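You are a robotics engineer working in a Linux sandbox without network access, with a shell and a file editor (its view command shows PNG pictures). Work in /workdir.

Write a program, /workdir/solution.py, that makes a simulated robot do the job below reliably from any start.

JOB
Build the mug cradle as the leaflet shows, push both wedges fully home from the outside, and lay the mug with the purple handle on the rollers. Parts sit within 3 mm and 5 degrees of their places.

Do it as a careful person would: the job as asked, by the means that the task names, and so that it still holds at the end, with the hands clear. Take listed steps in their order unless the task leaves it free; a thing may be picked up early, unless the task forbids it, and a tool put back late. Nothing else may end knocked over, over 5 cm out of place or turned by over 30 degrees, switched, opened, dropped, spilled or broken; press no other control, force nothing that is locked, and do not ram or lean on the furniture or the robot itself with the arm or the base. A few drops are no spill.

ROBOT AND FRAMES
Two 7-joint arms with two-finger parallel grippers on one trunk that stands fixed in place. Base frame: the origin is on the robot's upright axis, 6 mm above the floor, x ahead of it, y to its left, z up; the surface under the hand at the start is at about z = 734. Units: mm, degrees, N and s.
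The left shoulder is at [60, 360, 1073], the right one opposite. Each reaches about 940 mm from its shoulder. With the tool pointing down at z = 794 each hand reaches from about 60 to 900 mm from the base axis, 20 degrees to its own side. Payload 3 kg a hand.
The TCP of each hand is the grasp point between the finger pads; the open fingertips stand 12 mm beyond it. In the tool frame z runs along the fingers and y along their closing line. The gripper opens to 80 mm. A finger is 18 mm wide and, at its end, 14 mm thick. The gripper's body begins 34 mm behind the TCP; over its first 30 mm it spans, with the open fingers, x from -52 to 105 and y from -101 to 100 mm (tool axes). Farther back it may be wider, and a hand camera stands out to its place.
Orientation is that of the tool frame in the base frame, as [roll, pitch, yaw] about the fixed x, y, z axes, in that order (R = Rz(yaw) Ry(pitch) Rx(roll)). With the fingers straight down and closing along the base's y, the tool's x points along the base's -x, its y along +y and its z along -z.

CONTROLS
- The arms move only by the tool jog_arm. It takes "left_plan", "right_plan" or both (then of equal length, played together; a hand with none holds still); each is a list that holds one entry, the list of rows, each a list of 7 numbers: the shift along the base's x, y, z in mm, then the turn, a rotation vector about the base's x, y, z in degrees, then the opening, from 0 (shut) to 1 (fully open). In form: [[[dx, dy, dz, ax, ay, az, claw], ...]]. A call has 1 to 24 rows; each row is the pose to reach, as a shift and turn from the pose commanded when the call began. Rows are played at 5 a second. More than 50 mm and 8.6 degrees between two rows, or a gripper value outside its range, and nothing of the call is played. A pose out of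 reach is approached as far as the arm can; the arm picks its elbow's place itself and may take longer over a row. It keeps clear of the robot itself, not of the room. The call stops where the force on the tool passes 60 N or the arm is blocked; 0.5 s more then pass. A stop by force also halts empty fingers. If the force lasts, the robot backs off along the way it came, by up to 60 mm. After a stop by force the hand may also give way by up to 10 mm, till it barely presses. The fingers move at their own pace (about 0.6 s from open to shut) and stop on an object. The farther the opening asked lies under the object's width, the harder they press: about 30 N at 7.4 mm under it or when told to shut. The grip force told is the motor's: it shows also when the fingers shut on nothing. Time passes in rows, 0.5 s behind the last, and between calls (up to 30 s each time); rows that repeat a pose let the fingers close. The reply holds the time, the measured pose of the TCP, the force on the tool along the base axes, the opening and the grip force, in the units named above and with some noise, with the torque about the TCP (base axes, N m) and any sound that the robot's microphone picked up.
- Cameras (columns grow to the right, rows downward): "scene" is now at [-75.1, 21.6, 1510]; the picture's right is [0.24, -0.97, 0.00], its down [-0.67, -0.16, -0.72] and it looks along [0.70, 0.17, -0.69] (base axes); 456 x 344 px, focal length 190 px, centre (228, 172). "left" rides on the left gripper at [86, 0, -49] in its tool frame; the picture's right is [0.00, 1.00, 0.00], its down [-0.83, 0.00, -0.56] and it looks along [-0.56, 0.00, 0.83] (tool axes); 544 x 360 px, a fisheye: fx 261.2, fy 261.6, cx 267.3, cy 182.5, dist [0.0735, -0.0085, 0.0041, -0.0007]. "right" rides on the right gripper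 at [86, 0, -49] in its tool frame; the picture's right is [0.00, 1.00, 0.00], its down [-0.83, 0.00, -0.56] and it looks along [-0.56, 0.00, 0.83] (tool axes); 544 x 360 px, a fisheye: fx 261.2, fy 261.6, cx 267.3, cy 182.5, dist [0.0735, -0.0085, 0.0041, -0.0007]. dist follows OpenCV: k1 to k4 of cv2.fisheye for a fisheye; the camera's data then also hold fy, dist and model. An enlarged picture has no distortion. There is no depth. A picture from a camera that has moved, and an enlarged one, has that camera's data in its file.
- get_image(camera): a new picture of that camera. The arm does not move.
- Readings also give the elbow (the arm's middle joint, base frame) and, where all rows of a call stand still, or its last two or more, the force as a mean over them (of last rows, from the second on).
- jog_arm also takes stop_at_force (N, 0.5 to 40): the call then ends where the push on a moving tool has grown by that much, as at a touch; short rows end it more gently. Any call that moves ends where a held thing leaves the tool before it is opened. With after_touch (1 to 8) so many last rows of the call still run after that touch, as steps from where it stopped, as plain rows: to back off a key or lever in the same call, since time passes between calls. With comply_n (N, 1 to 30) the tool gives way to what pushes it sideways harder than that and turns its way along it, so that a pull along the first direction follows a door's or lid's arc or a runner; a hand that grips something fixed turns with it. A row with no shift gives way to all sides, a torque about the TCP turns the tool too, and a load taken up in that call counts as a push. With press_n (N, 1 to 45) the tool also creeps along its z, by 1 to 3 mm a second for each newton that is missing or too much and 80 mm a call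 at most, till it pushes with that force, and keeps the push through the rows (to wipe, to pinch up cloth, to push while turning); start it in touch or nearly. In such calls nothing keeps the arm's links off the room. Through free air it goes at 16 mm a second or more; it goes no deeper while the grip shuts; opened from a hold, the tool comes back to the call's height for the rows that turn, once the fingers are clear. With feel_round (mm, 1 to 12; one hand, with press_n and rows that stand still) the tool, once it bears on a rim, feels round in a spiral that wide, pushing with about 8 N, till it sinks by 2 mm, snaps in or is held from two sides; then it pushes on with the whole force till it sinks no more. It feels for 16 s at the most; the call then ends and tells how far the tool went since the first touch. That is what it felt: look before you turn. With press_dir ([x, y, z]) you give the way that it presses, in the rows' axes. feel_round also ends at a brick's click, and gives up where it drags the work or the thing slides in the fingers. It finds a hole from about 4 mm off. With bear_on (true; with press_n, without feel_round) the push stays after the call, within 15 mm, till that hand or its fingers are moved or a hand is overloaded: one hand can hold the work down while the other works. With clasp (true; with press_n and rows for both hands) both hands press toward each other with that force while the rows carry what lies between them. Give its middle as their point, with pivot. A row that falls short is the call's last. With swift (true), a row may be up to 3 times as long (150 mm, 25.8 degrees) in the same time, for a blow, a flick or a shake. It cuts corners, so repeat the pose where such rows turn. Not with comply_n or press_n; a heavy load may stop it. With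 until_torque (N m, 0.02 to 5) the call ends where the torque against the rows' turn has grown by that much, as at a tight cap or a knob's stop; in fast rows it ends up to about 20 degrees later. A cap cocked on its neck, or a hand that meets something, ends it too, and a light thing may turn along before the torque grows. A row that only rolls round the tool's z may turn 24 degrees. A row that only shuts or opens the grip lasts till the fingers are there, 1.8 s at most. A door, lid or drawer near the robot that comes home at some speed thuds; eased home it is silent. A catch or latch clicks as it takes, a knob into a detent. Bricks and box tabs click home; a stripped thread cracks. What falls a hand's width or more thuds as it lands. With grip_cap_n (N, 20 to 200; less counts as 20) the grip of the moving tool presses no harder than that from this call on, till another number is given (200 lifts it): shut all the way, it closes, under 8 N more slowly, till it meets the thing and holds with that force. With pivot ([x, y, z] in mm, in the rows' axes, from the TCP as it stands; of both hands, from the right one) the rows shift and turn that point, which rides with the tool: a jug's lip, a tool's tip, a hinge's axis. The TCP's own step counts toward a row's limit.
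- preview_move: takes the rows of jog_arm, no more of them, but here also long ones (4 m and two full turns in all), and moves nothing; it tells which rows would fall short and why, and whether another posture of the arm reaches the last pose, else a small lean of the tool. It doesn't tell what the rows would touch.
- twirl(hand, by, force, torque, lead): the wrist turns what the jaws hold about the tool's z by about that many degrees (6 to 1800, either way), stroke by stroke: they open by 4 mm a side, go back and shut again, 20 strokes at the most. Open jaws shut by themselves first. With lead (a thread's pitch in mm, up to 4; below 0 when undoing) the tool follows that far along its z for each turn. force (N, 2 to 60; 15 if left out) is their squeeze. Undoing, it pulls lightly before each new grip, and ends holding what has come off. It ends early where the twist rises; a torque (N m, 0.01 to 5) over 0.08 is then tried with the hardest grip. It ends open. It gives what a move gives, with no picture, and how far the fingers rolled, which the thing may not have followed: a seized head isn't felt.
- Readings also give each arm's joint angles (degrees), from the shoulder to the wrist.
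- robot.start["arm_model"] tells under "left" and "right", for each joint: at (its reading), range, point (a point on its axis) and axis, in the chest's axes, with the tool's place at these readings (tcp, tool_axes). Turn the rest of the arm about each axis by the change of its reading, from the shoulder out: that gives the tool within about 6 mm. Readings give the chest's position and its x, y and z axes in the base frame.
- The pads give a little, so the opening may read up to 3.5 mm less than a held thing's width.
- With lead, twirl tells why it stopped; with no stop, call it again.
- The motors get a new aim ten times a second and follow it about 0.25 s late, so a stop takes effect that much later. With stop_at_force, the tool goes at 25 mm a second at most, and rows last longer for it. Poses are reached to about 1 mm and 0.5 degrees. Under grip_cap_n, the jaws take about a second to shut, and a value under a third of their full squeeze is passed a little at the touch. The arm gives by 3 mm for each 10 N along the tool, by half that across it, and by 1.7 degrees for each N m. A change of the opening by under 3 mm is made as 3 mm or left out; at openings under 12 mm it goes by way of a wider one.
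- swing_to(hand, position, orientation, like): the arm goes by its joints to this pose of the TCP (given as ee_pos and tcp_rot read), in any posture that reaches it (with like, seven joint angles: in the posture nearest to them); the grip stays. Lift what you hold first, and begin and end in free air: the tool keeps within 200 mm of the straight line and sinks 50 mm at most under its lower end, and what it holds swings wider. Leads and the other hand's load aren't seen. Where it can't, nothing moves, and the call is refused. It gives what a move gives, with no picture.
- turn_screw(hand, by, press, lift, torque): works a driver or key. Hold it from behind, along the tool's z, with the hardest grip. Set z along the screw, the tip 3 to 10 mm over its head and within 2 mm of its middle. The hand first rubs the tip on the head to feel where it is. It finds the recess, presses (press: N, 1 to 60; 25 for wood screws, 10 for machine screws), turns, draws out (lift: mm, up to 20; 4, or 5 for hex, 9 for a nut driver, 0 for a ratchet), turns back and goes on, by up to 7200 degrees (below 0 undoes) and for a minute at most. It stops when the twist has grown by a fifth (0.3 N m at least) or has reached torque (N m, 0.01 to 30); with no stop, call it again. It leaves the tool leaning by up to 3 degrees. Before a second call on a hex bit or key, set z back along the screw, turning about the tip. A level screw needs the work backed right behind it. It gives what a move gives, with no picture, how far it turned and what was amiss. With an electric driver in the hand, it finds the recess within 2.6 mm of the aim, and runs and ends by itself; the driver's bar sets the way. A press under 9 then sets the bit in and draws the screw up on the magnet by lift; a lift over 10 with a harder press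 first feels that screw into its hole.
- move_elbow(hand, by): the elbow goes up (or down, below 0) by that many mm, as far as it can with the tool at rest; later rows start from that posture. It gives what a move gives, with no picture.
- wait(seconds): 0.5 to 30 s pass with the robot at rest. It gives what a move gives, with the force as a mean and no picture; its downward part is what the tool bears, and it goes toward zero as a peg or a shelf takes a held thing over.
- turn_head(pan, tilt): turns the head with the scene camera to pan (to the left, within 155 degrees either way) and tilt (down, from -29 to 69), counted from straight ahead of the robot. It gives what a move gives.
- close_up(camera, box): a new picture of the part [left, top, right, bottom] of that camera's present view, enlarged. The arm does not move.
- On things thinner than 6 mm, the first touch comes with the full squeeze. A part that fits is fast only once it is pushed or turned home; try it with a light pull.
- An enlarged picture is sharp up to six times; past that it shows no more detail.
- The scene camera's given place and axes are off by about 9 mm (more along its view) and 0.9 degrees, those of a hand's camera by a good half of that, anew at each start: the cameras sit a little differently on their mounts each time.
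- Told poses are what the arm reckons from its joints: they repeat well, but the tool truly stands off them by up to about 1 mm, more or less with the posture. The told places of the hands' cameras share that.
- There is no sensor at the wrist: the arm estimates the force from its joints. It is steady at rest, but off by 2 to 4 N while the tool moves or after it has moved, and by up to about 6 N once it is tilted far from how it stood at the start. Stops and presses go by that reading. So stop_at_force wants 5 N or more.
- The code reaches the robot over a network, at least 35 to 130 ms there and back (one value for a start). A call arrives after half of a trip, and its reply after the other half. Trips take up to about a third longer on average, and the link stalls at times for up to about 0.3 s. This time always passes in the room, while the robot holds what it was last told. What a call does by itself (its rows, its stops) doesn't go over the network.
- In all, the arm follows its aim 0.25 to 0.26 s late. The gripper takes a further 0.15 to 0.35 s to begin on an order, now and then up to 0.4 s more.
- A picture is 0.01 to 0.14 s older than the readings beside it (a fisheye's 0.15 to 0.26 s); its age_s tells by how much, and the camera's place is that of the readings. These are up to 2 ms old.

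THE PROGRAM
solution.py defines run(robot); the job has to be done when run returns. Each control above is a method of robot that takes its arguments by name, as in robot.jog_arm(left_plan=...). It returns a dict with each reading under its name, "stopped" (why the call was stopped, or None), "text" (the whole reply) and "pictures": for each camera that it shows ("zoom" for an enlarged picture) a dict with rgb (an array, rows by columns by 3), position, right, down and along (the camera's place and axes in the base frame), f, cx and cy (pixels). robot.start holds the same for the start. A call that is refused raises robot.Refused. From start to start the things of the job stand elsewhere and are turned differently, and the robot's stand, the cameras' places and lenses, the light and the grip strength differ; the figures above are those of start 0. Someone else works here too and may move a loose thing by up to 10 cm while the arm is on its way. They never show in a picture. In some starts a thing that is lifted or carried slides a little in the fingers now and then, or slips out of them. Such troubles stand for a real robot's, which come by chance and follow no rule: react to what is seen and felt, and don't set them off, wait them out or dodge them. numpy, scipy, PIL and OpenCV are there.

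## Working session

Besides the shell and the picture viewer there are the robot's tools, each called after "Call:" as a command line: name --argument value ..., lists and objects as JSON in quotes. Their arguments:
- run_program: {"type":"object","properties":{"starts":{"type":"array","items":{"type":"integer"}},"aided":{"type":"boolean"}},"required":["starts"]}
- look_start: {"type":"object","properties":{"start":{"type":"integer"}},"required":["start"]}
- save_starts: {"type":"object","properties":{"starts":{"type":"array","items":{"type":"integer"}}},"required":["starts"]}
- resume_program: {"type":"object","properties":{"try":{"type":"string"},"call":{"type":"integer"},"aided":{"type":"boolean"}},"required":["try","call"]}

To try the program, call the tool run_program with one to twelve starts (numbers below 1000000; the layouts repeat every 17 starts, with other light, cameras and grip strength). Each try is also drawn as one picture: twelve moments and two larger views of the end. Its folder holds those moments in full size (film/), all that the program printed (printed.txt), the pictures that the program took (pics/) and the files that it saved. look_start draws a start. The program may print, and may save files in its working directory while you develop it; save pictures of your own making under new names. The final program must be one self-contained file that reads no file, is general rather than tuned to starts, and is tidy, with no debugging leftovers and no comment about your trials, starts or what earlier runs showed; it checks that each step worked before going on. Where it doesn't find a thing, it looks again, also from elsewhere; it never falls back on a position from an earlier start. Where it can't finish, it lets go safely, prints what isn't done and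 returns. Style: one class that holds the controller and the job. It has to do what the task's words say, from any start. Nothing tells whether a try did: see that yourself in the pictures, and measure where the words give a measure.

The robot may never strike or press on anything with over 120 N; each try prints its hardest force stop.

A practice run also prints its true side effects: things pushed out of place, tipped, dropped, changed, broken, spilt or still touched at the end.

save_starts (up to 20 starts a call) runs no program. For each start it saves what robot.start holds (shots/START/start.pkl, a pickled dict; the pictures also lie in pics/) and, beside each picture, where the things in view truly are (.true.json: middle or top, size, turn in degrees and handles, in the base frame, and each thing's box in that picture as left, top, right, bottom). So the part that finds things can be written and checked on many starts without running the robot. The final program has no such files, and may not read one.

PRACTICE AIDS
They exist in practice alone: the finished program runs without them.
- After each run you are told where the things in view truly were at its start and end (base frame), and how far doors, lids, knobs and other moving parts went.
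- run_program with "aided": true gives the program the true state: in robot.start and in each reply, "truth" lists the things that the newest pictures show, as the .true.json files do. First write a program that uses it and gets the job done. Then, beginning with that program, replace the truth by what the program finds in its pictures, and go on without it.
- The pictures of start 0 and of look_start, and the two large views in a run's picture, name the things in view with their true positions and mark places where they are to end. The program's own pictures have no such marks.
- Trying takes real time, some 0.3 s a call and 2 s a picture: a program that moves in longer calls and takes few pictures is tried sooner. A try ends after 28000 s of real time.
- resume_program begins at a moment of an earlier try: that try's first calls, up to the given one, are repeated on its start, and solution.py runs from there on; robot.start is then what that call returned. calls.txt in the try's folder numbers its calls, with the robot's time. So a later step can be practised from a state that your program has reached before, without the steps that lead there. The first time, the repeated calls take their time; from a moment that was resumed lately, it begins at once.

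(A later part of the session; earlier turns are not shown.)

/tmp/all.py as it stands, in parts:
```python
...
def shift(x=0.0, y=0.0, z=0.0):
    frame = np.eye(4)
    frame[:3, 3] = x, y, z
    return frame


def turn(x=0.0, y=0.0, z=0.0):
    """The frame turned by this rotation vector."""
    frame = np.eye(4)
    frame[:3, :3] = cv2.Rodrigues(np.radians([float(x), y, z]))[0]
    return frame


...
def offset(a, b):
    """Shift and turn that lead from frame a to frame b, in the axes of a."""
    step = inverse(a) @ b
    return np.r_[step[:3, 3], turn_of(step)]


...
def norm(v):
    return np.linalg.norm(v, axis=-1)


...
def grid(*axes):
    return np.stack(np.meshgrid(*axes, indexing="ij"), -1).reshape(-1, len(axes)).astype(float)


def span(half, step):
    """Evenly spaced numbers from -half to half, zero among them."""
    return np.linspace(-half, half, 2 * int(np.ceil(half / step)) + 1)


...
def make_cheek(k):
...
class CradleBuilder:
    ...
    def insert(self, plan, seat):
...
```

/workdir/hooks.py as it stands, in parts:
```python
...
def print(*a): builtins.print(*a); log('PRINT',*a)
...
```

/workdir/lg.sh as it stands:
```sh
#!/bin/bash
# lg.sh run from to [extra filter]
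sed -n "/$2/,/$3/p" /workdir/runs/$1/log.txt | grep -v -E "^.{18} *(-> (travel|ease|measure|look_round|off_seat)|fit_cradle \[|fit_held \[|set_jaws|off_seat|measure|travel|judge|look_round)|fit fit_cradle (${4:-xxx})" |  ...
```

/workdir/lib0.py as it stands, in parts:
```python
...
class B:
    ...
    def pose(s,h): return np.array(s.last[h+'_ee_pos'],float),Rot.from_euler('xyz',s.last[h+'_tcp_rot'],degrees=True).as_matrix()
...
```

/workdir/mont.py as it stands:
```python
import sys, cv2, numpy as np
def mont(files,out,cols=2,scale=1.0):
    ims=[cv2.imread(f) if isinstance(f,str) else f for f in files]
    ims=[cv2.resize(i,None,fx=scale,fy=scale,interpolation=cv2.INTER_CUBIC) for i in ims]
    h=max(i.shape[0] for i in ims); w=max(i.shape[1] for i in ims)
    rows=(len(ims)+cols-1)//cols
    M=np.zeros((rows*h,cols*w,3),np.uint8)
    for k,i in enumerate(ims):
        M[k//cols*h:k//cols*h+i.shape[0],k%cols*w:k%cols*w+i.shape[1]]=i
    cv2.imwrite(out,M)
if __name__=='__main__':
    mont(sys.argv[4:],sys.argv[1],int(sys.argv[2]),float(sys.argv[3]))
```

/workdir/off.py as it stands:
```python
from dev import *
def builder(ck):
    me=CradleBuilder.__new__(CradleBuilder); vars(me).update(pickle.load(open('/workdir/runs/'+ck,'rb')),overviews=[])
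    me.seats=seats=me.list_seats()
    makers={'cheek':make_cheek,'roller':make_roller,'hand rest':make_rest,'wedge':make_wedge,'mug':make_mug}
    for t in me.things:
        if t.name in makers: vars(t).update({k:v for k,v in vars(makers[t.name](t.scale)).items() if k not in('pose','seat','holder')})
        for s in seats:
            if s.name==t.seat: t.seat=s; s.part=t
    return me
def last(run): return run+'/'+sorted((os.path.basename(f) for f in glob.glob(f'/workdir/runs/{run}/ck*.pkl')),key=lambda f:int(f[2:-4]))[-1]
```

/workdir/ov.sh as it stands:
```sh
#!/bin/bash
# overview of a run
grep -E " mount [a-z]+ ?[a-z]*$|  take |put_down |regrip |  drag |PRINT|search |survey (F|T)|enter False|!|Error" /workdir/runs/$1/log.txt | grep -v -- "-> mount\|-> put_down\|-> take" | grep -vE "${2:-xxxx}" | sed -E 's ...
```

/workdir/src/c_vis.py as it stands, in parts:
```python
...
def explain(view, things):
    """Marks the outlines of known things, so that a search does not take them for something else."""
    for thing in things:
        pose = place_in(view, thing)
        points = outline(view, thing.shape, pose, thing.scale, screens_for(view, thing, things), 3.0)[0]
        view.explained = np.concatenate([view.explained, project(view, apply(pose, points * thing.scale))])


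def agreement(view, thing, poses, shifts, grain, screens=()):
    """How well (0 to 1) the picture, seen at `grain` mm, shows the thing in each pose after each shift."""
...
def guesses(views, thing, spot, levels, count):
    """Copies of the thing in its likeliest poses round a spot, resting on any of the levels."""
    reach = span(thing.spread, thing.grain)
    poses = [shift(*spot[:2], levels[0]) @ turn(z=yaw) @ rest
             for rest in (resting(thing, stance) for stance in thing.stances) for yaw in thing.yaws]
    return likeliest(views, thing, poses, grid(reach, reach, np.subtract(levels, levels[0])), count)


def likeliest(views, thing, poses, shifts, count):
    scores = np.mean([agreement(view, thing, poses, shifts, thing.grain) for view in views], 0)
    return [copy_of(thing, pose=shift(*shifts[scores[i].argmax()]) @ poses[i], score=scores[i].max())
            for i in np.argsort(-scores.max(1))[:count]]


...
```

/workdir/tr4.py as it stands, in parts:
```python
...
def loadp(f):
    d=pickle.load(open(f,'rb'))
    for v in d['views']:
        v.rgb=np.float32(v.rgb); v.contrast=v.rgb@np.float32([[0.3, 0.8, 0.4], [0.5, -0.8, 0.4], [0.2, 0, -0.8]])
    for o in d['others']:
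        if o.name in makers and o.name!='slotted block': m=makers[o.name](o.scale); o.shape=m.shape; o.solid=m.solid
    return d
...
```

```bash
cd /workdir && W=170 ./ov.sh 033_start207 | head -90; ls runs/033_start205 runs/033_start205/film
```

```text
32 search 0.68 slotted block <[807. 189.8 760.5] x-3 > sup 0.91/512 |err [-0. -0.2 1.2] yaw -93.0 tilt 0
38 search 0.67 mug <[746.7 392.7 755.7] x27 z[0.01, 0.26, 0.97]> sup 0.81/331 |err [ 15. -10.8 2.9] yaw -100.0 tilt 15
46 search 0.80 hand rest <[625. 12.1 759.9] x-1 > sup 0.92/512 |err [ 1. -0.9 -0.4] yaw -91.0 tilt 0
52 search 0.75 roller <[ 781.1 -144.4 774.8] x-3 z[0.03, 0.54, 0.84]> sup 0.82/253 |err [ 0.1 -0.4 -0.2] yaw -3.0 tilt 1
58 search 0.68 roller <[ 838.3 -240.3 770.5] x-7 z[-0.01, -0.12, 0.99]> sup 0.86/249 |err [ 0.3 -0.3 -0.5] yaw -7.0 tilt 0
64 search 0.90 wedge <[ 555.2 -155.1 759.4] x139 > sup 1.00/322 |err [0.7 0. 0.1] yaw -41.0 tilt 0
70 search 0.87 wedge <[568.2 180.9 760.1] x49 > sup 1.00/330 |err [ 0.3 -0.6 0.8] yaw -131.0 tilt 0
70 mount right cheek
70 take left cheek ns
98 mount left cheek
98 take left cheek ns
106 ! TEST DROP cheek <[793.3 130.7 819.9] x-3 >
108 PRINT left cheek: the cheek has slipped out of the fingers
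114 -> survey True
120 search 0.45 cheek <[702.6 30.7 781.6] x-96 z[-0.19, 0.05, 0.98]> sup 0.54/96 |err [-84.4 -72.1 7.1] yaw -93.0 tilt 0
130 search 0.39 cheek <[ 749. -209.2 772.4] x176 z[0.05, 0.43, 0.9]> sup 0.42/104 |err [ 5.3 -137. -10.6] yaw -93.0 tilt 0
136 search 0.40 cheek <[909.2 194.3 766.5] x92 z[-0.47, -0.14, 0.87]> sup 0.39/88 |err [108.7 55.2 -14.4] yaw -93.0 tilt 0
142 search 0.47 cheek <[826.2 40.8 763.4] x-94 z[-1.0, 0.07, 0.02]> sup 0.52/46 |err [ 2.5 -61.2 -53.5] yaw -93.0 tilt 0
152 search 0.41 cheek <[ 783.9 -212.1 776.1] x-3 z[-0.01, 0.02, 1.0]> sup 0.41/93 |err [ 9.3 -156.3 -2.4] yaw -93.0 tilt 0
158 search 0.42 cheek <[906.2 190.3 770.5] x91 z[-0.45, -0.11, 0.89]> sup 0.41/117 |err [106.2 52.2 -9.6] yaw -93.0 tilt 0
166 search 0.46 cheek <[932. -35.5 763.3] x91 z[-0.52, -0.1, 0.85]> sup 0.56/96 |err [149.2 0. -23.1] yaw -93.0 tilt 0
174 search 0.47 cheek <[740.9 4.6 751.2] x-92 z[-0.51, -0.12, 0.85]> sup 0.56/44 |err [-41.5 67.2 -31.5] yaw -93.0 tilt 0
184 search 0.41 cheek <[ 786.9 -211.1 765.6] x0 z[-0.07, 0.51, 0.86]> sup 0.43/90 |err [ 9.7 -134.4 -20.1] yaw -93.0 tilt 0
190 search 0.41 cheek <[903.4 177.5 772.2] x88 z[-0.54, -0.02, 0.84]> sup 0.39/93 |err [99. 43.6 -8.6] yaw -93.0 tilt 0
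197 search 0.39 cheek <[885.3 54.1 788.6] x91 z[-0.49, -0.09, 0.87]> sup 0.35/84 |err [ 83.5 -83.1 8. ] yaw -93.0 tilt 0
203 search 0.49 cheek <[906.9 170.2 766.4] x87 z[-0.5, 0.04, 0.87]> sup 0.52/112 |err [103.7 39.1 -12.6] yaw -93.0 tilt 0
203 PRINT left cheek: the cheek is nowhere to be seen
211 -> survey True
217 search 0.40 cheek <[903. 204. 775.] x83 z[-0.51, 0.11, 0.85]> sup 0.45/94 |err [98.2 76.1 -4.2] yaw -93.0 tilt 0
223 search 0.41 cheek <[ 786.3 -206.3 778.4] x-0 z[-0.07, 0.46, 0.89]> sup 0.41/112 |err [ 9.2 -131.6 -6.2] yaw -93.0 tilt 0
229 search 0.45 cheek <[900.6 93.9 770.9] x-88 z[-0.53, -0.12, 0.84]> sup 0.47/104 |err [ 96.4 -16.5 -7.9] yaw -93.0 tilt 0
235 search 0.70 cheek <[794.5 118.8 772.9] x-2 > sup 0.94/197 |err [ 0.3 0.3 -0.4] yaw -93.0 tilt 0
235 take left cheek ns
262 mount rear roller
262 take right roller ns
293 mount front roller
293 take right roller ns
303 ! TEST DROP roller <[ 800.6 -133.9 861.7] x33 z[0.03, 0.03, 1.0]>
305 PRINT front roller: the roller has slipped out of the fingers
312 -> survey True
318 search 0.75 roller <[ 782.2 -136.3 779. ] x36 z[0.0, -0.07, 1.0]> sup 0.88/303 |err [ 0.2 -0.3 0. ] yaw 36.0 tilt 79
318 take right roller ns
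347 mount hand rest
347 take right hand rest ns
355 ! TEST DROP hand rest <[623.5 11.8 833.7] x-1 >
357 PRINT hand rest: the hand rest has slipped out of the fingers
365 -> survey True
371 search 0.80 hand rest <[624.6 11.8 759.7] x-1 > sup 0.93/523 |err [ 0.6 -1.2 -0.6] yaw -91.0 tilt 0
371 take right hand rest ns
400 mount right wedge
400 take right wedge ns
436 mount left wedge
436 take left wedge ns
445 ! TEST DROP wedge <[568.6 181.4 881.2] x49 >
446 ! {'heard': 'thud'}
447 PRINT left wedge: the wedge has slipped out of the fingers
454 -> survey True
460 search 0.34 wedge <[553.6 185. 751.1] x-1 z[0.01, 1.0, -0.01]> sup 0.39/106 |err [14.4 -8.3 -1.3] yaw -90.0 tilt 90
470 search 0.89 wedge <[554. 198. 752.3] x90 z[-1.0, 0.0, -0.0]> sup 1.00/352 |err [ 0.3 -0.3 0.2] yaw -90.0 tilt 90
470 take right wedge ns
480 put_down wedge <[605.6 95. 759.4] x-33 z[0.06, 0.09, 0.99]>
494 search 0.89 wedge <[606.4 95.3 760.3] x-33 > sup 1.00/326 |err [ 0.4 -0.2 1. ] yaw 147.0 tilt 0
494 take left wedge ns
529 mount mug
529 take left mug ns
535 put_down mug <[613.2 -44.3 759. ] x117 >
537 ! {'stopped in row 4 (left hand)': 'the held thing left the tool; the commanded pose is now the '}
537 PRINT mug: the mug has slipped out of the fingers
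544 -> survey True
550 search 0.66 mug <[707.7 409.7 754.3] x1 z[0.01, 0.19, 0.98]> sup 0.80/362 |err [ 18.3 -19. 4.3] yaw -95.0 tilt 11
550 take left mug ns
555 put_down mug <[613.2 -44.3 759. ] x117 >
570 search 0.76 mug <[614. -45.6 759.4] x-161 > sup 0.92/414 |err [ 0.3 -1. 0.8] yaw 19.0 tilt 0
570 take left mug ns
578 ! {'left hand out of reach, approached as far as the arm can': 'row 5 (row 5: the arm would meet the other arm; short by 8.0'}
579 regrip mug ns
595 ! {'left hand out of reach, approached as far as the arm can': 'row 3 (row 3: the arm is stretched; short by 8.0 mm and 5.0 '}
597 ! {'left hand out of reach, approached as far as the arm can': 'row 1 (row 1: the arm is stretched; short by 9.0 mm and 1.0 '}
598 PRINT mug: the left hand does not get there
599 ! {'left hand out of reach, approached as far as the arm can': 'row 1 (row 1: the arm is stretched; short by 10.0 mm and 0.0'}
608 -> survey True
612 ! {'left hand out of reach, approached as far as the arm can': 'row 14 (row 14: the arm is stretched; short by 24.0 mm and 0'}
614 ! {'left hand out of reach, approached as far as the arm can': 'row 1 (row 1: the arm is stretched; short by 10.0 mm and 0.0'}
615 PRINT mug: the left hand does not get there
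624 -> survey True
624 put_down mug <[652.3 331.8 797.6] x100 z[0.41, -0.91, 0.0]>
638 search 0.21 mug <[576.8 341. 786.6] x-94 z[1.0, -0.04, -0.03]> sup 0.23/62 |err [ 51. 87.3 -15.9] yaw 16.0 tilt 90
648 search 0.32 mug <[577.4 268.4 799.3] x15 z[0.27, -0.96, 0.01]> sup 0.38/130 |err [36.1 -9.7 3.4] yaw 16.0 tilt 90
654 search 0.21 mug <[624.3 375.6 808.2] x7 z[-0.07, -0.98, -0.16]> sup 0.23/69 |err [63.6 93.7 -0.6] yaw 16.0 tilt 90
664 search 0.26 mug <[581.1 257.3 798.8] x16 z[0.28, -0.96, -0.0]> sup 0.29/108 |err [ 40.1 -20.4 2.6] yaw 16.0 tilt 90
runs/033_start205:
calls.txt
ck120.pkl
ck149.pkl
ck69.pkl
film
film.png
log.txt
ov
pics
printed.txt
solution.py

runs/033_start205/film:
00_0s.png
01_32s.png
02_55s.png
03_95s.png
04_123s.png
05_155s.png
06_209s.png
07_262s.png
08_334s.png
09_453s.png
10_570s.png
11_643s.png
```

```bash
cd /workdir && ls runs/033_start207/ov | grep -v pkl | head -60 | tr '\n' ' '; python3 mont.py /tmp/m.png 1 0.8 runs/033_start207/ov/0120_search_cheek.jpg runs/033_start207/ov/0235_search_cheek.jpg; cat tr4.py
```

```text
0026_find_base_base.jpg 0032_search_slottedblock.jpg 0038_search_mug.jpg 0046_search_handrest.jpg 0052_search_roller.jpg 0058_search_roller.jpg 0064_search_wedge.jpg 0070_search_wedge.jpg 0072_recheck_cheek.jpg 0081_fit_cradle_base.jpg 0087_fit_cradle_base.jpg 0090_fit_cradle_base.jpg 0094_fit_cradle_base.jpg 0098_fit_cradle_base.jpg 0100_recheck_cheek.jpg 0114_fit_cradle_base.jpg 0120_search_cheek.jpg 0130_search_cheek.jpg 0136_search_cheek.jpg 0142_search_cheek.jpg 0152_search_cheek.jpg 0158_search_cheek.jpg 0166_search_cheek.jpg 0174_search_cheek.jpg 0184_search_cheek.jpg 0190_search_cheek.jpg 0197_search_cheek.jpg 0203_search_cheek.jpg 0211_fit_cradle_base.jpg 0217_search_cheek.jpg 0223_search_cheek.jpg 0229_search_cheek.jpg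 0235_search_cheek.jpg 0237_recheck_cheek.jpg 0246_fit_cradle_base.jpg 0251_fit_cradle_base.jpg 0254_fit_cradle_base.jpg 0258_fit_cradle_base.jpg 0262_fit_cradle_base.jpg 0267_recheck_roller.jpg 0276_fit_cradle_base.jpg 0282_fit_cradle_base.jpg 0285_fit_cradle_base.jpg 0289_fit_cradle_base.jpg 0293_fit_cradle_base.jpg 0297_recheck_roller.jpg 0312_fit_cradle_base.jpg 0318_search_roller.jpg 0320_recheck_roller.jpg 0330_fit_cradle_base.jpg 0336_fit_cradle_base.jpg 0339_fit_cradle_base.jpg 0343_fit_cradle_base.jpg 0347_fit_cradle_base.jpg 0350_recheck_handrest.jpg 0365_fit_cradle_base.jpg 0371_search_handrest.jpg 0375_recheck_handrest.jpg 0384_fit_cradle_base.jpg 0389_fit_cradle_base.jpg from dev import *
makers={'cheek':make_cheek,'roller':make_roller,'hand rest':make_rest,'wedge':make_wedge,'mug':make_mug,'slotted block':make_rack}
def loadp(f):
    d=pickle.load(open(f,'rb'))
    for v in d['views']:
        v.rgb=np.float32(v.rgb); v.contrast=v.rgb@np.float32([[0.3, 0.8, 0.4], [0.5, -0.8, 0.4], [0.2, 0, -0.8]])
    for o in d['others']:
        if o.name in makers and o.name!='slotted block': m=makers[o.name](o.scale); o.shape=m.shape; o.solid=m.solid
    return d
if __name__=='__main__':
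  for f in sys.argv[1:]:
    d=loadp(f); t=makers[d['name']](d['k']); t0=time.time()
    b=search(d['views'],t,d['spot'],ground_of([o for o in d['others'] if not o.holder],d['level']-12),d['others'])
    T=[u for u in d['truth'] if d['name'] in u['name'] and not(d['name']=='roller' and 'rest' in u['name'])]
    c=centre(b,b.pose); e=min((c-u['centre'] for u in T),key=norm) if T else None
    print(f[5:-4],'%.2f sup %.2f'%(b.score,b.support),None if e is None else e.round(1),round(time.time()-t0))
```

View /tmp/m.png

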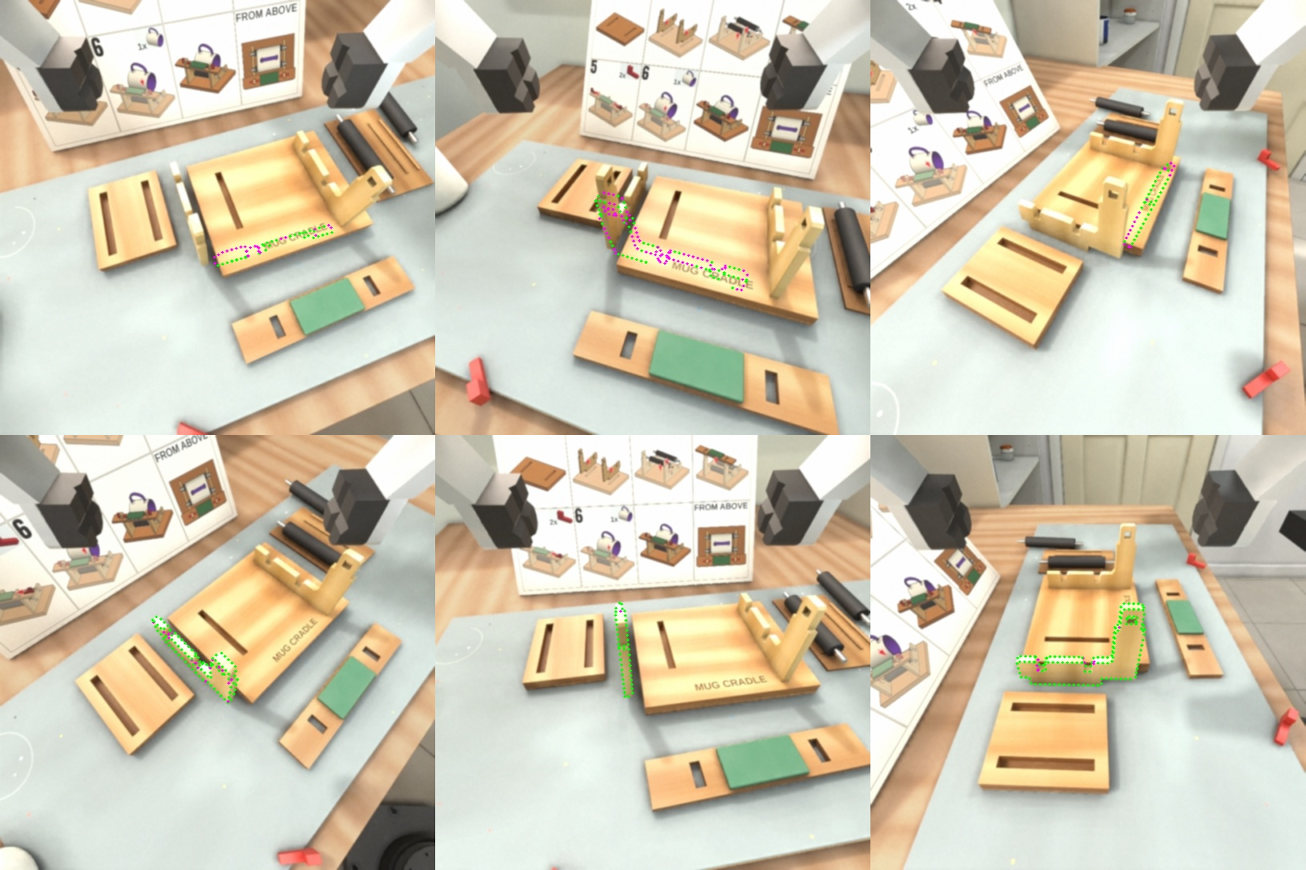

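```bash
cd /workdir && W=210 ./lg.sh 033_start207 "^ 570.*search 0.76" "^ 62[89]" "base|cheek|roller|hand|wedge" | head -90; grep -o "TRUTH.*" runs/033_start207/log.txt | cut -c1-2500
```

```text
570 search 0.76 mug <[614. -45.6 759.4] x-161 z[0.0, 0.0, 1.0]> sup 0.92/414 |err [ 0.3 -1. 0.8] yaw 19.0 tilt 0 cpu 5
570 -> examine True cpu 5.0
570 -> find None cpu 5.0
570 -> find_missing None cpu 5.0
570 plan mug mug
570 -> plan plan(left,171,cost 7.1,place None) cpu 0.1
570 take left mug ns
571 play left 15 [-0.62, -0.02, -0.49] [-0.02, 0.04, 0.02] F [-1.9, 0.9, -0.4] open 26.8 j [-72 -55 122]
571 park left
572 play left 15 [0.2, -1.0, -0.12] [-0.1, -0.17, 0.2] F [-1.0, -2.4, -1.3] open 26.8 j [-18 -26 -2]
573 play left 15 [0.08, 0.28, -0.29] [0.25, -0.07, 0.14] F [0.8, 1.3, 0.0] open 26.8 j [-71 -57 121]
573 recheck left mug
574 fit recheck mug <[613.4 -44.9 757.9] x-161 z[0.02, 0.01, 1.0]> sup 0.94/187 |err [ 0.6 -0. -0.3] yaw 19.0 tilt 0 d [ 0.3 -0.8 -1.4 -0. -1.2 -0. ] 
575 play left 2 [0.12, 0.03, 0.54] [0.0, -0.29, 0.06] F [-1.1, 0.5, 0.6] open 26.8 j [-74 -57 123]
576 play left 2 [0.1, 0.02, -0.16] [0.04, 0.26, 0.07] F [-0.8, -1.2, -0.3] open 26.8 j [-79 -60 126]
577 play left 3 [0.07, -0.08, -0.11] [0.03, 0.18, 0.05] F [-1.1, -1.5, 0.1] open 12.2 j [-79 -60 126]
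577 carry_out plan(left,171,cost 7.1,place None)
577 insert plan(left,171,cost 7.1,place None) mug
578 ! {'left hand out of reach, approached as far as the arm can': 'row 5 (row 5: the arm would meet the other arm; short by 8.0'}
579 play left 19 [-46.35, -16.13, -40.37] [24.21, -69.19, -0.19] F [-1.5, -0.6, -3.2] open 12.2 j [-90 -45 135]
579 regrip mug ns
579 ease mug <[590. -53.1 766.8] x-161 z[0.27, 0.09, 0.96]>
580 play left 2 [-0.3, -0.3, 0.6] [0.16, -0.47, 0.0] F [-3.0, -1.7, 2.1] open 12.2 j [-90 -45 135]
581 play left 3 [-0.11, 0.09, 0.32] [0.11, -0.33, 0.0] F [-0.6, 0.4, 1.2] open 20.2 j [-90 -45 135]
582 play left 8 [0.36, -0.76, 0.65] [-0.1, -0.25, -0.34] F [-1.3, -0.3, -1.2] open 20.2 j [-64 -85 112]
583 play left 3 [0.25, -0.63, 0.55] [0.04, -0.13, -0.25] F [-1.7, -0.5, -0.6] open 12.0 j [-64 -85 112]
583 approach mug mug <[0. 0. 0.] x0 z[0.0, 0.0, 1.0]>
583 carry mug <[780. 50.2 883.8] x0 z[-0.05, -1.0, 0.0]>
583 park right
584 play right 11 [-0.5, -0.3, -0.22] [-0.05, 0.09, 0.0] F [-0.6, 0.2, 2.3] open 80.0 j [-27 -26 5]
585 play left 8 [0.07, -0.04, -0.81] [-0.15, 0.16, -0.06] F [-0.5, 0.3, -2.7] open 12.0 j [-58 -72 100]
586 play left 20 [0.02, 0.72, -0.37] [-0.15, -0.38, 0.06] F [-3.3, -1.0, -2.5] open 12.0 j [-122 -43 143]
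587 play left 5 [0.04, 0.37, -0.51] [-0.2, 0.04, 0.2] F [-0.1, -1.3, -2.1] open 12.0 j [-132 -56 139]
588 play left 3 [0.04, 0.27, 0.17] [-0.2, 0.04, 0.2] F [-0.6, 0.1, -2.4] open 12.0 j [-131 -58 139]
588 face right arr(172, 3) 65 35 350
589 play right 11 [0.35, 0.42, -0.11] [0.0, 0.0, -0.3] F [-0.1, -0.5, 2.8] open 80.0 j [-6 16 23]
590 watch_held mug {'left': 1, 'right': -1}
592 held 2 err [-0.2 0.5 -0.5] yaw -88.0 tilt 73 d [-19.1 -0.9 -1.4 1.6 16.3 1.3] from grip [-19. -2.4 -2.4 1.5 16.1 1.6]
592 carry mug <[781.1 50.4 867.7] x0 z[-0.06, -1.0, 0.0]>
592 park right
593 play right 11 [0.0, 0.0, 0.28] [-0.12, -0.19, -0.0] F [-0.9, 1.6, 2.1] open 80.0 j [-28 -26 7]
594 play left 2 [0.53, -0.21, 0.44] [0.26, 0.01, 0.14] F [-0.1, -0.8, -3.2] open 12.0 j [-131 -57 138]
595 ! {'left hand out of reach, approached as far as the arm can': 'row 3 (row 3: the arm is stretched; short by 8.0 mm and 5.0 '}
596 play left 4 [-0.91, 8.07, -0.36] [-5.19, -0.15, 0.4] F [-0.6, -0.9, -3.0] open 12.0 j [-139 -71 137]
597 ! {'left hand out of reach, approached as far as the arm can': 'row 1 (row 1: the arm is stretched; short by 9.0 mm and 1.0 '}
598 play left 3 [-2.71, 7.27, 25.54] [-3.87, -0.06, 0.34] F [-0.9, -2.3, -4.7] open 12.0 j [-138 -71 137]
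598 PRINT mug: the left hand does not get there
598 survey
598 face right arr(8, 3) 27.3 78 270
598 park left
599 ! {'left hand out of reach, approached as far as the arm can': 'row 1 (row 1: the arm is stretched; short by 10.0 mm and 0.0'}
600 play left 3 [-1.3, 0.9, -32.35] [-0.01, -0.1, -0.02] F [-1.8, -1.6, -3.2] open 12.0 j [-139 -70 140]
601 play left 15 [-0.44, 0.02, -0.65] [0.1, -0.01, -0.0] F [-0.2, 0.7, -3.1] open 12.0 j [-109 -24 112]
602 play left 5 [-0.74, -0.18, -0.2] [0.11, 0.09, 0.02] F [-0.5, -0.8, -4.9] open 12.0 j [-117 -31 122]
603 play right 14 [0.54, -0.18, -0.24] [-0.21, -0.19, 0.08] F [0.1, 1.3, 0.5] open 80.0 j [ 7 47 24]
604 face right arr(8, 3) -7.7 45 270
605 play right 18 [0.01, 0.29, -0.24] [0.32, 0.06, 0.24] F [-2.1, -3.3, 0.0] open 80.0 j [ 50 26 -15]
606 face right arr(8, 3) 72.3 45 270
607 play right 19 [-0.57, -0.24, 0.42] [0.2, 0.09, 0.01] F [0.1, 0.9, 1.0] open 80.0 j [-5 44 33]
608 holds right cheek 0.3
608 -> holds True cpu 0.0
608 holds left cheek 0.3
608 -> holds True cpu 0.0
608 holds rear roller 0.3
608 -> holds True cpu 0.0
608 holds front roller 0.3
608 -> holds True cpu 0.0
608 holds hand rest 0.3
608 -> holds True cpu 0.0
608 holds right wedge 0.3
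608 -> holds True cpu 0.0
608 holds left wedge 0.3
608 -> holds True cpu 0.0
608 -> survey True cpu 2.1
608 advance mug
608 carry_out plan(left,171,cost 7.1,place None)
608 insert plan(left,171,cost 7.1,place None) mug
608 approach mug mug <[0. 0. 0.] x0 z[0.0, 0.0, 1.0]>
608 carry mug <[780.5 50.1 883.8] x0 z[-0.06, -1.0, 0.0]>
608 park right
609 play right 13 [0.2, -0.2, -0.42] [0.05, -0.09, 0.2] F [1.4, 0.4, 1.7] open 80.0 j [-40 -27 18]
611 play left 5 [-0.52, -0.03, 0.26] [0.07, -0.03, -0.01] F [0.0, 1.2, -2.2] open 12.0 j [-108 -24 111]
612 ! {'left hand out of reach, approached as far as the arm can': 'row 14 (row 14: the arm is stretched; short by 24.0 mm and 0'}
613 play left 15 [-8.39, 22.74, -0.04] [-0.35, 0.04, -0.06] F [-0.8, -1.5, -3.7] open 12.0 j [-137 -68 135]
614 ! {'left hand out of reach, approached as far as the arm can': 'row 1 (row 1: the arm is stretched; short by 10.0 mm and 0.0'}
615 play left 4 [-8.09, 19.64, 44.72] [-0.36, -0.05, -0.09] F [-2.3, -1.1, -2.1] open 12.0 j [-137 -69 136]
615 PRINT mug: the left hand does not get there
615 survey
615 face right arr(8, 3) 27.4 78 270
615 park left
TRUTH [{'name': 'cradle cheek', 'centre': [767.0, 65.0, 823.0], 'size': [8.0, 133.0, 116.0], 'yaw': -93.0, 'tilt': 0, 'foot_top_z': [765.0, 881.0]}, {'name': 'rubber roller', 'centre': [804.0, 3.0, 795.0], 'size': [142.0, 22.0, 22.0], 'yaw': 87.0, 'tilt': 11, 'foot_top_z': [782.0, 808.0]}, {'name': 'locking wedge', 'centre': [714.0, 68.0, 873.0], 'size': [36.0, 8.0, 20.0], 'yaw': 88.0, 'tilt': 0, 'foot_top_z': [863.0, 883.0]}, {'name': 'cradle cheek', 'centre': [760.0, -54.0, 823.0], 'size': [8.0, 133.0, 116.0], 'yaw': -93.0, 'tilt': 0, 'foot_top_z': [765.0, 881.0]}, {'name': 'rubber roller', 'centre': [752.0, 5.0, 795.0], 'size': [142.0, 22.0, 22.0], 'yaw':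 87.0, 'tilt': 79, 'foot_top_z': [782.0, 808.0]}, {'name': 'locking wedge', 'centre': [708.0, -51.0, 873.0], 'size': [36.0, 8.0, 20.0], 'yaw': -93.0, 'tilt': 0, 'foot_top_z': [863.0, 883.0]}, {'name': 'hand rest', 'centre': [711.0, 8.0, 862.0], 'size': [209.0, 39.0, 14.0], 'yaw': -93.0, 'tilt': 0, 'foot_top_z': [855.0, 869.0]}, {'name': 'blank mug with a purple handle', 'centre': [570.0, 239.0, 786.0], 'size': [116.0, 77.0, 90.0], 'yaw': 16.0, 'tilt': 90, 'foot_top_z': [720.0, 852.0]}]
```

```bash
cd /workdir && python3 mont.py /tmp/m.png 1 0.8 runs/033_start207/ov/0038_search_mug.jpg runs/033_start207/ov/0648_search_mug.jpg
```

```text
(no output)
```

View /tmp/m.png

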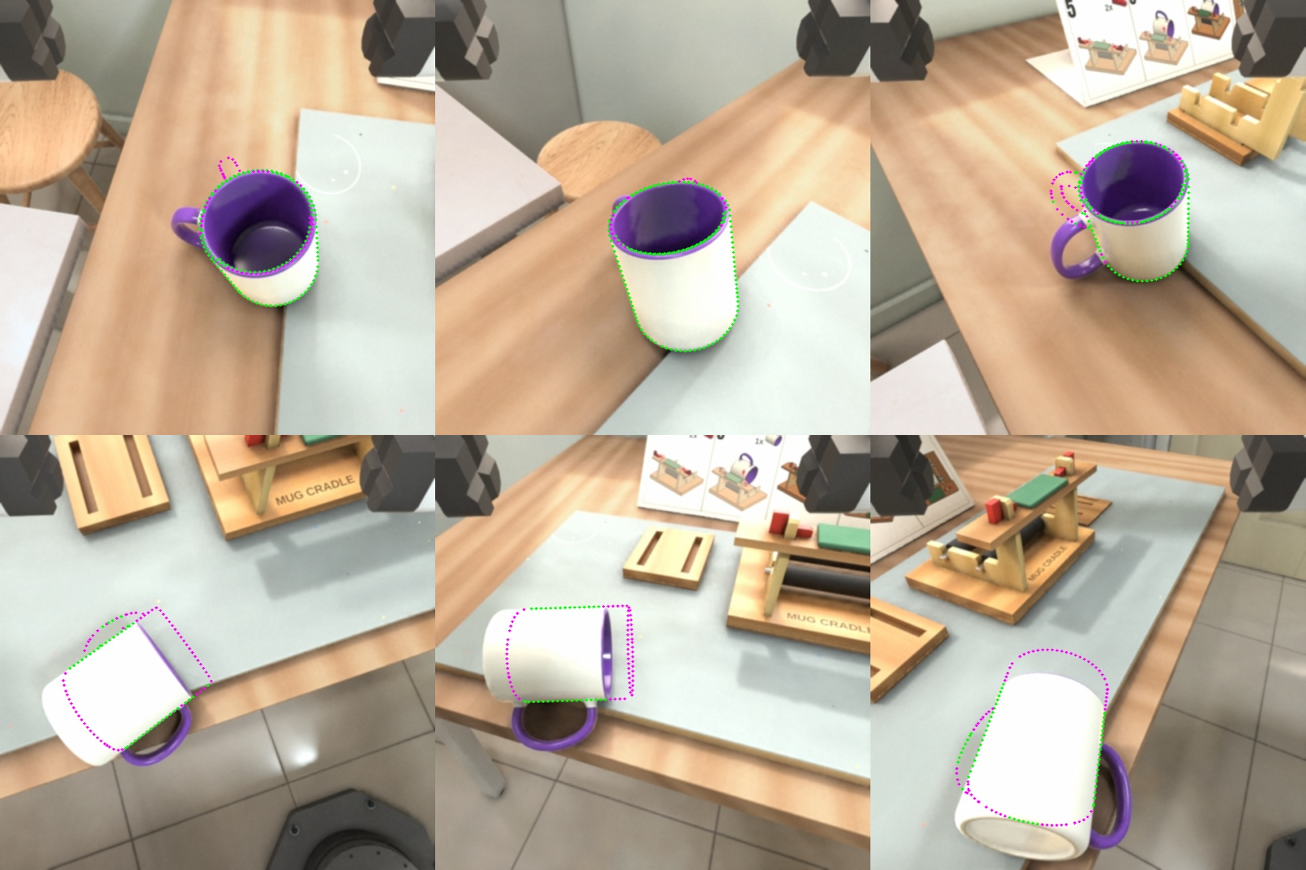

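```bash
cd /workdir && W=150 ./ov.sh 033_start201 | sed -n '/mount right wedge/,$p' | head -22; W=150 ./ov.sh 033_start203 | grep -n "wedge" | head -22; cat t11.py; python3 mont.py /tmp/m.png 1 0.8 $(ls runs/033_start201/ov/*search_wedge.jpg | tail -1) $(ls runs/033_start203/ov/*search_wedge.jpg | tail -1)
```

```text
379 mount right wedge
379 take right wedge ns
415 mount left wedge
415 drag ns
415 PRINT left wedge: there is no way to take the wedge
424 -> survey True
430 search 0.90 wedge <[660.6 12.5 752.2] x-105 z[-0.97, 0.25, -0.0]> sup 1.00/355 |err [-0.3 -0.8 1.2] yaw 76.0 tilt 90
430 drag ns
430 PRINT left wedge: there is no way to take the wedge
437 -> survey True
443 search 0.91 wedge <[660.5 12.6 752. ] x-105 z[-0.97, 0.25, -0.0]> sup 1.00/356 |err [-0.5 -0.6 0.9] yaw 76.0 tilt 90
443 drag ns
443 PRINT left wedge: there is no way to take the wedge
450 -> survey True
456 search 0.90 wedge <[660.6 12.5 751.9] x-105 z[-0.97, 0.25, -0.0]> sup 1.00/353 |err [-0.3 -0.7 0.9] yaw 76.0 tilt 90
456 drag ns
456 PRINT left wedge: there is no way to take the wedge
456 PRINT the left wedge could not be put in place
458 PRINT Not done: left wedge, mug
6:63 search 0.90 wedge <[728.4 162.5 755.6] x-83 > sup 0.99/325 |err [-0.1 -0.3 -0.5] yaw 97.0 tilt 0
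7:69 search 0.92 wedge <[ 817.9 -260.7 755. ] x144 > sup 1.00/346 |err [ 0. -0.8 -1.1] yaw -36.0 tilt 0
16:118 take left wedge ns
17:128 put_down wedge <[ 643.3 -109.6 754.6] x-121 >
18:143 search 0.90 wedge <[ 643.7 -110.7 755.7] x-121 > sup 1.00/334 |err [ 0.2 -0.8 -0.4] yaw 59.0 tilt 0
37:308 mount right wedge
38:308 take right wedge ns
39:318 ! TEST DROP wedge <[ 785.1 -162.3 878.6] x110 >
41:320 PRINT right wedge: the wedge has slipped out of the fingers
43:334 search 0.61 wedge <[ 794.1 -139.5 759.7] x143 z[0.01, 0.31, 0.95]> sup 0.68/225 |err [-2.6 -3.5 7.3] yaw -37.0 tilt 106
44:344 search 0.90 wedge <[ 790.3 -141.7 764.9] x143 z[0.61, 0.74, -0.27]> sup 0.99/360 |err [-0.4 -1.4 0.4] yaw -37.0 tilt 106
45:344 take left wedge ns
46:354 put_down wedge <[685.6 5.4 754.5] x-1 >
47:367 search 0.88 wedge <[685.6 4.9 755.5] x-1 > sup 1.00/335 |err [-0.6 -0.2 -0.5] yaw 179.0 tilt 0
48:367 take right wedge ns
49:404 mount left wedge
51:404 PRINT left wedge: there is no way to take the wedge
53:417 search 0.91 wedge <[ 790.9 -141.3 764.5] x143 z[0.61, 0.74, -0.27]> sup 1.00/355 |err [ 0.1 -1.1 0. ] yaw -37.0 tilt 106
55:417 PRINT left wedge: there is no way to take the wedge
57:431 search 0.90 wedge <[ 790.9 -141. 764.8] x143 z[0.61, 0.74, -0.27]> sup 1.00/359 |err [ 0.2 -0.7 0.3] yaw -37.0 tilt 106
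59:431 PRINT left wedge: there is no way to take the wedge
61:445 search 0.91 wedge <[ 791.2 -141.3 764.5] x143 z[0.61, 0.74, -0.27]> sup 0.99/357 |err [ 0.4 -1. 0.1] yaw -37.0 tilt 106
from off import *
me=builder('032_start103/'+sorted((os.path.basename(f) for f in glob.glob('runs/032_start103/ck*.pkl')),key=lambda f:int(f[2:-4]))[2]); seat=me.open_seats()[0]; print(seat.name)
r=[t for t in me.things if t.name=='roller'][0]; w=[t for t in me.things if t.name=='wedge'][0]; k=r.scale
me.things=[t for t in me.things if t is r or t.name!="roller"]
for t,pose in ((r,shift(0,-114.2*k)@resting(r,turn())),(w,shift(-30,-113*k)@resting(w,turn(x=90))),(w,shift(-30,-113*k)@resting(w,turn(x=-90))),(r,shift(12,0,19.2*k)@resting(r,turn(z=20)))):
    old=t.pose; t.pose=me.board.pose@pose; t0=time.time()
    c,h,tool,way=me.plan_drag(t); print(t.name,me.lies_on_base(t),me.can_take(me.ground(t),t),c,h,np.isfinite(c) and (tool[:3,3]-centre(t,t.pose),heading(tool[:3,1])),way,time.time()-t0); t.pose=old
print('others',[(t.name,apply(inverse(me.board.pose),centre(t,t.pose)).round()) for t in me.things[3:]])
```

View /tmp/m.png

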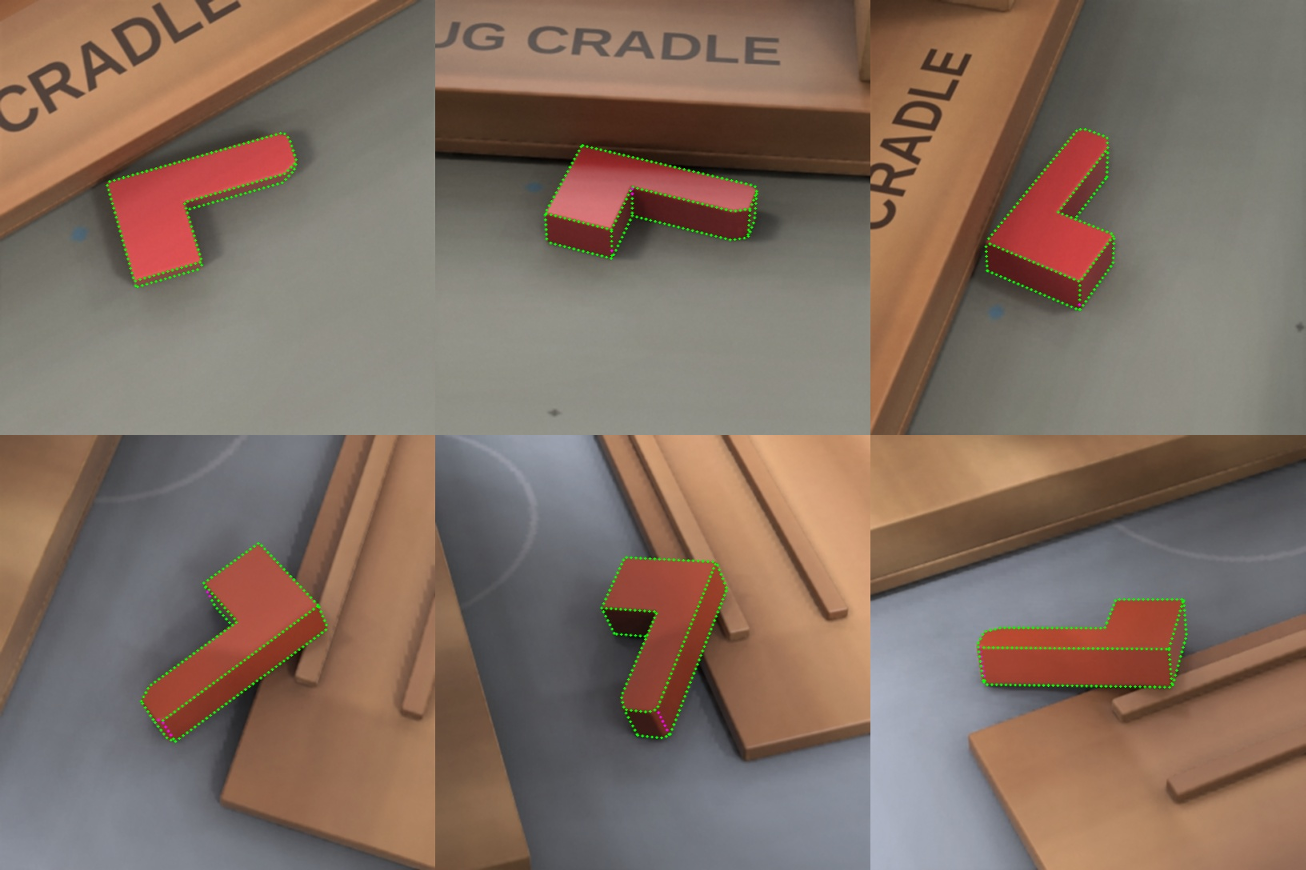

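```bash
cd /workdir && cat > /tmp/s1.py <<'E'
import sys; sys.path.insert(0,'/workdir')
from tr4 import *
import dev
for f in ['0120','0142','0166','0217']:
    d=loadp(f'runs/033_start207/ov/{f}_search_cheek.pkl'); t=make_cheek(d['k']); views=d['views']; others=d['others']
    for v in views: explain(v,[o for o in others if t.colour in o.shape.colours])
    true=shift(794.5,118.8,772.9)@turn(z=-2.5)
    print(f,d['spot'],[round(agreement(v,t,[true],np.zeros((1,3)),3).item(),2) for v in views])
    for yaw in (0,-6):
        g=likeliest(views,t,[shift(794.5,118.8,772.9)@turn(z=yaw)],grid(span(9,3)+1.2,span(9,3)+1.2,[0]),1)[0]; print(' near',g.score)
    G=guesses(views,t,d['spot'],[759,764,778],400)
    print(' top',[round(float(g.score),2) for g in G[:12]],'rank',[i for i,g in enumerate(G) if norm(offset(true,g.pose))<14][:5])
    for g in G[:8]: print('   ',g.pose[:3,3],g.pose[:3,0],g.pose[:3,2],[round(agreement(v,t,[g.pose],np.zeros((1,3)),3).item(),2) for v in views])
E
python3 /tmp/s1.py; ls runs/*/ov/*search_cheek.pkl | wc -l;  ls runs/*/ov/*search_mug.pkl | wc -l
```

```text
0120 [771.18  87.11 792.85] [0.25, 0.41, 0.4]
 near 0.33705363
 near 0.3080657
 top [0.42, 0.42, 0.41, 0.41, 0.41, 0.41, 0.41, 0.41, 0.41, 0.41, 0.4, 0.4] rank [100, 121, 123, 173]
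    [732.48   8.26 772.66] [-0.1  -0.99  0.  ] [-0.5   0.05  0.87] [0.4, 0.45, 0.36]
    [903.03 203.32 777.66] [0.21 0.98 0.  ] [-0.49  0.1   0.87] [0.36, 0.29, 0.36]
    [727.68  24.02 777.66] [-0.21 -0.98  0.  ] [-0.49  0.1   0.87] [0.44, 0.38, 0.34]
    [829.22  28.36 777.66] [-0. -1.  0.] [-0.5   0.    0.87] [0.42, 0.33, 0.44]
    [703.86  33.49 777.91] [-0.1  -0.99  0.  ] [-0.19  0.02  0.98] [0.5, 0.41, 0.51]
    [913.16  26.56 769.3 ] [-0.21 -0.98  0.  ] [-0.85  0.18  0.5 ] [0.33, 0.38, 0.42]
    [906.82 203.65 777.66] [0.31 0.95 0.  ] [-0.48  0.15  0.87] [0.34, 0.24, 0.36]
    [779.38 102.11 768.18] [1. 0. 0.] [ 0. -1.  0.] [0.39, 0.38, 0.4]
0142 [771.18  87.11 792.85] [0.34, 0.48, 0.42]
 near 0.41237846
 near 0.3905019
 top [0.41, 0.41, 0.4, 0.4, 0.39, 0.39, 0.39, 0.39, 0.39, 0.39, 0.39, 0.39] rank [5, 37, 48, 54, 226]
    [708.6   46.2  782.18] [-0. -1.  0.] [ 1. -0.  0.] [0.44, 0.42, 0.33]
    [732.15  25.39 777.91] [-0. -1.  0.] [-0.19  0.    0.98] [0.45, 0.41, 0.31]
    [728.08  22.49 777.36] [-0.1  -0.99  0.  ] [0. 0. 1.] [0.42, 0.34, 0.36]
    [763.83 -27.97 768.18] [ 0.98 -0.21  0.  ] [0.21 0.98 0.  ] [0.42, 0.41, 0.31]
    [733.58  43.8  772.91] [0.1  0.99 0.  ] [-0.19  0.02  0.98] [0.39, 0.34, 0.4]
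    [794.25 119.81 772.36] [1. 0. 0.] [0. 0. 1.] [0.32, 0.49, 0.43]
    [826.08  38.63 768.18] [-0.1  -0.99  0.  ] [-0.99  0.1   0.  ] [0.4, 0.43, 0.37]
    [821.86  -2.8  768.18] [0. 1. 0.] [-1.  0.  0.] [0.38, 0.34, 0.36]
0166 [900.   -80.   762.22] [0.35, 0.32, 0.32]
 near 0.3790829
 near 0.38808072
 top [0.43, 0.42, 0.42, 0.42, 0.39, 0.39, 0.39, 0.38, 0.38, 0.38, 0.38, 0.38] rank []
    [920.75 -56.37 772.66] [0.1  0.99 0.  ] [-0.5   0.05  0.87] [0.56, 0.34, 0.38]
    [918.88 -52.97 772.66] [0.21 0.98 0.  ] [-0.49  0.1   0.87] [0.44, 0.35, 0.4]
    [892.64 -62.88 772.66] [0. 1. 0.] [-0.5   0.    0.87] [0.24, 0.48, 0.45]
    [917.79 -81.55 772.66] [-0.1  -0.99  0.  ] [-0.5   0.05  0.87] [0.59, 0.32, 0.33]
    [ 799.19 -156.26  791.66] [0.98 0.21 0.  ] [ 0.1  -0.49  0.87] [0.28, 0.15, 0.33]
    [895.61 -43.61 772.66] [-0. -1.  0.] [-0.5   0.    0.87] [0.27, 0.44, 0.42]
    [ 801.74 -160.33  791.66] [0.99 0.1  0.  ] [ 0.05 -0.5   0.87] [0.39, 0.19, 0.35]
    [ 970.64 -196.09  763.18] [1. 0. 0.] [0. 1. 0.] [0.36, 0.38, 0.39]
0217 [771.18  87.11 792.85] [0.22, 0.39, 0.39]
 near 0.32550454
 near 0.30997816
 top [0.42, 0.42, 0.41, 0.41, 0.41, 0.41, 0.4, 0.4, 0.4, 0.39, 0.39, 0.39] rank [100, 108]
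    [903.03 203.32 777.66] [0.21 0.98 0.  ] [-0.49  0.1   0.87] [0.35, 0.26, 0.36]
    [913.16  26.56 769.3 ] [-0.21 -0.98  0.  ] [-0.85  0.18  0.5 ] [0.35, 0.41, 0.41]
    [735.46  40.96 772.66] [-0.1  -0.99  0.  ] [-0.5   0.05  0.87] [0.41, 0.44, 0.34]
    [906.82 203.65 777.66] [0.31 0.95 0.  ] [-0.48  0.15  0.87] [0.38, 0.26, 0.33]
    [727.68  24.02 777.66] [-0.21 -0.98  0.  ] [-0.49  0.1   0.87] [0.42, 0.39, 0.31]
    [835.17  31.33 772.66] [-0. -1.  0.] [-0.5   0.    0.87] [0.45, 0.35, 0.45]
    [733.58  47.17 777.91] [ 0.1  -0.99  0.  ] [-0.19 -0.02  0.98] [0.46, 0.3, 0.43]
    [912.28 -11.29 769.3 ] [-0.1  -0.99  0.  ] [-0.86  0.09  0.5 ] [0.36, 0.42, 0.36]
41
98
```

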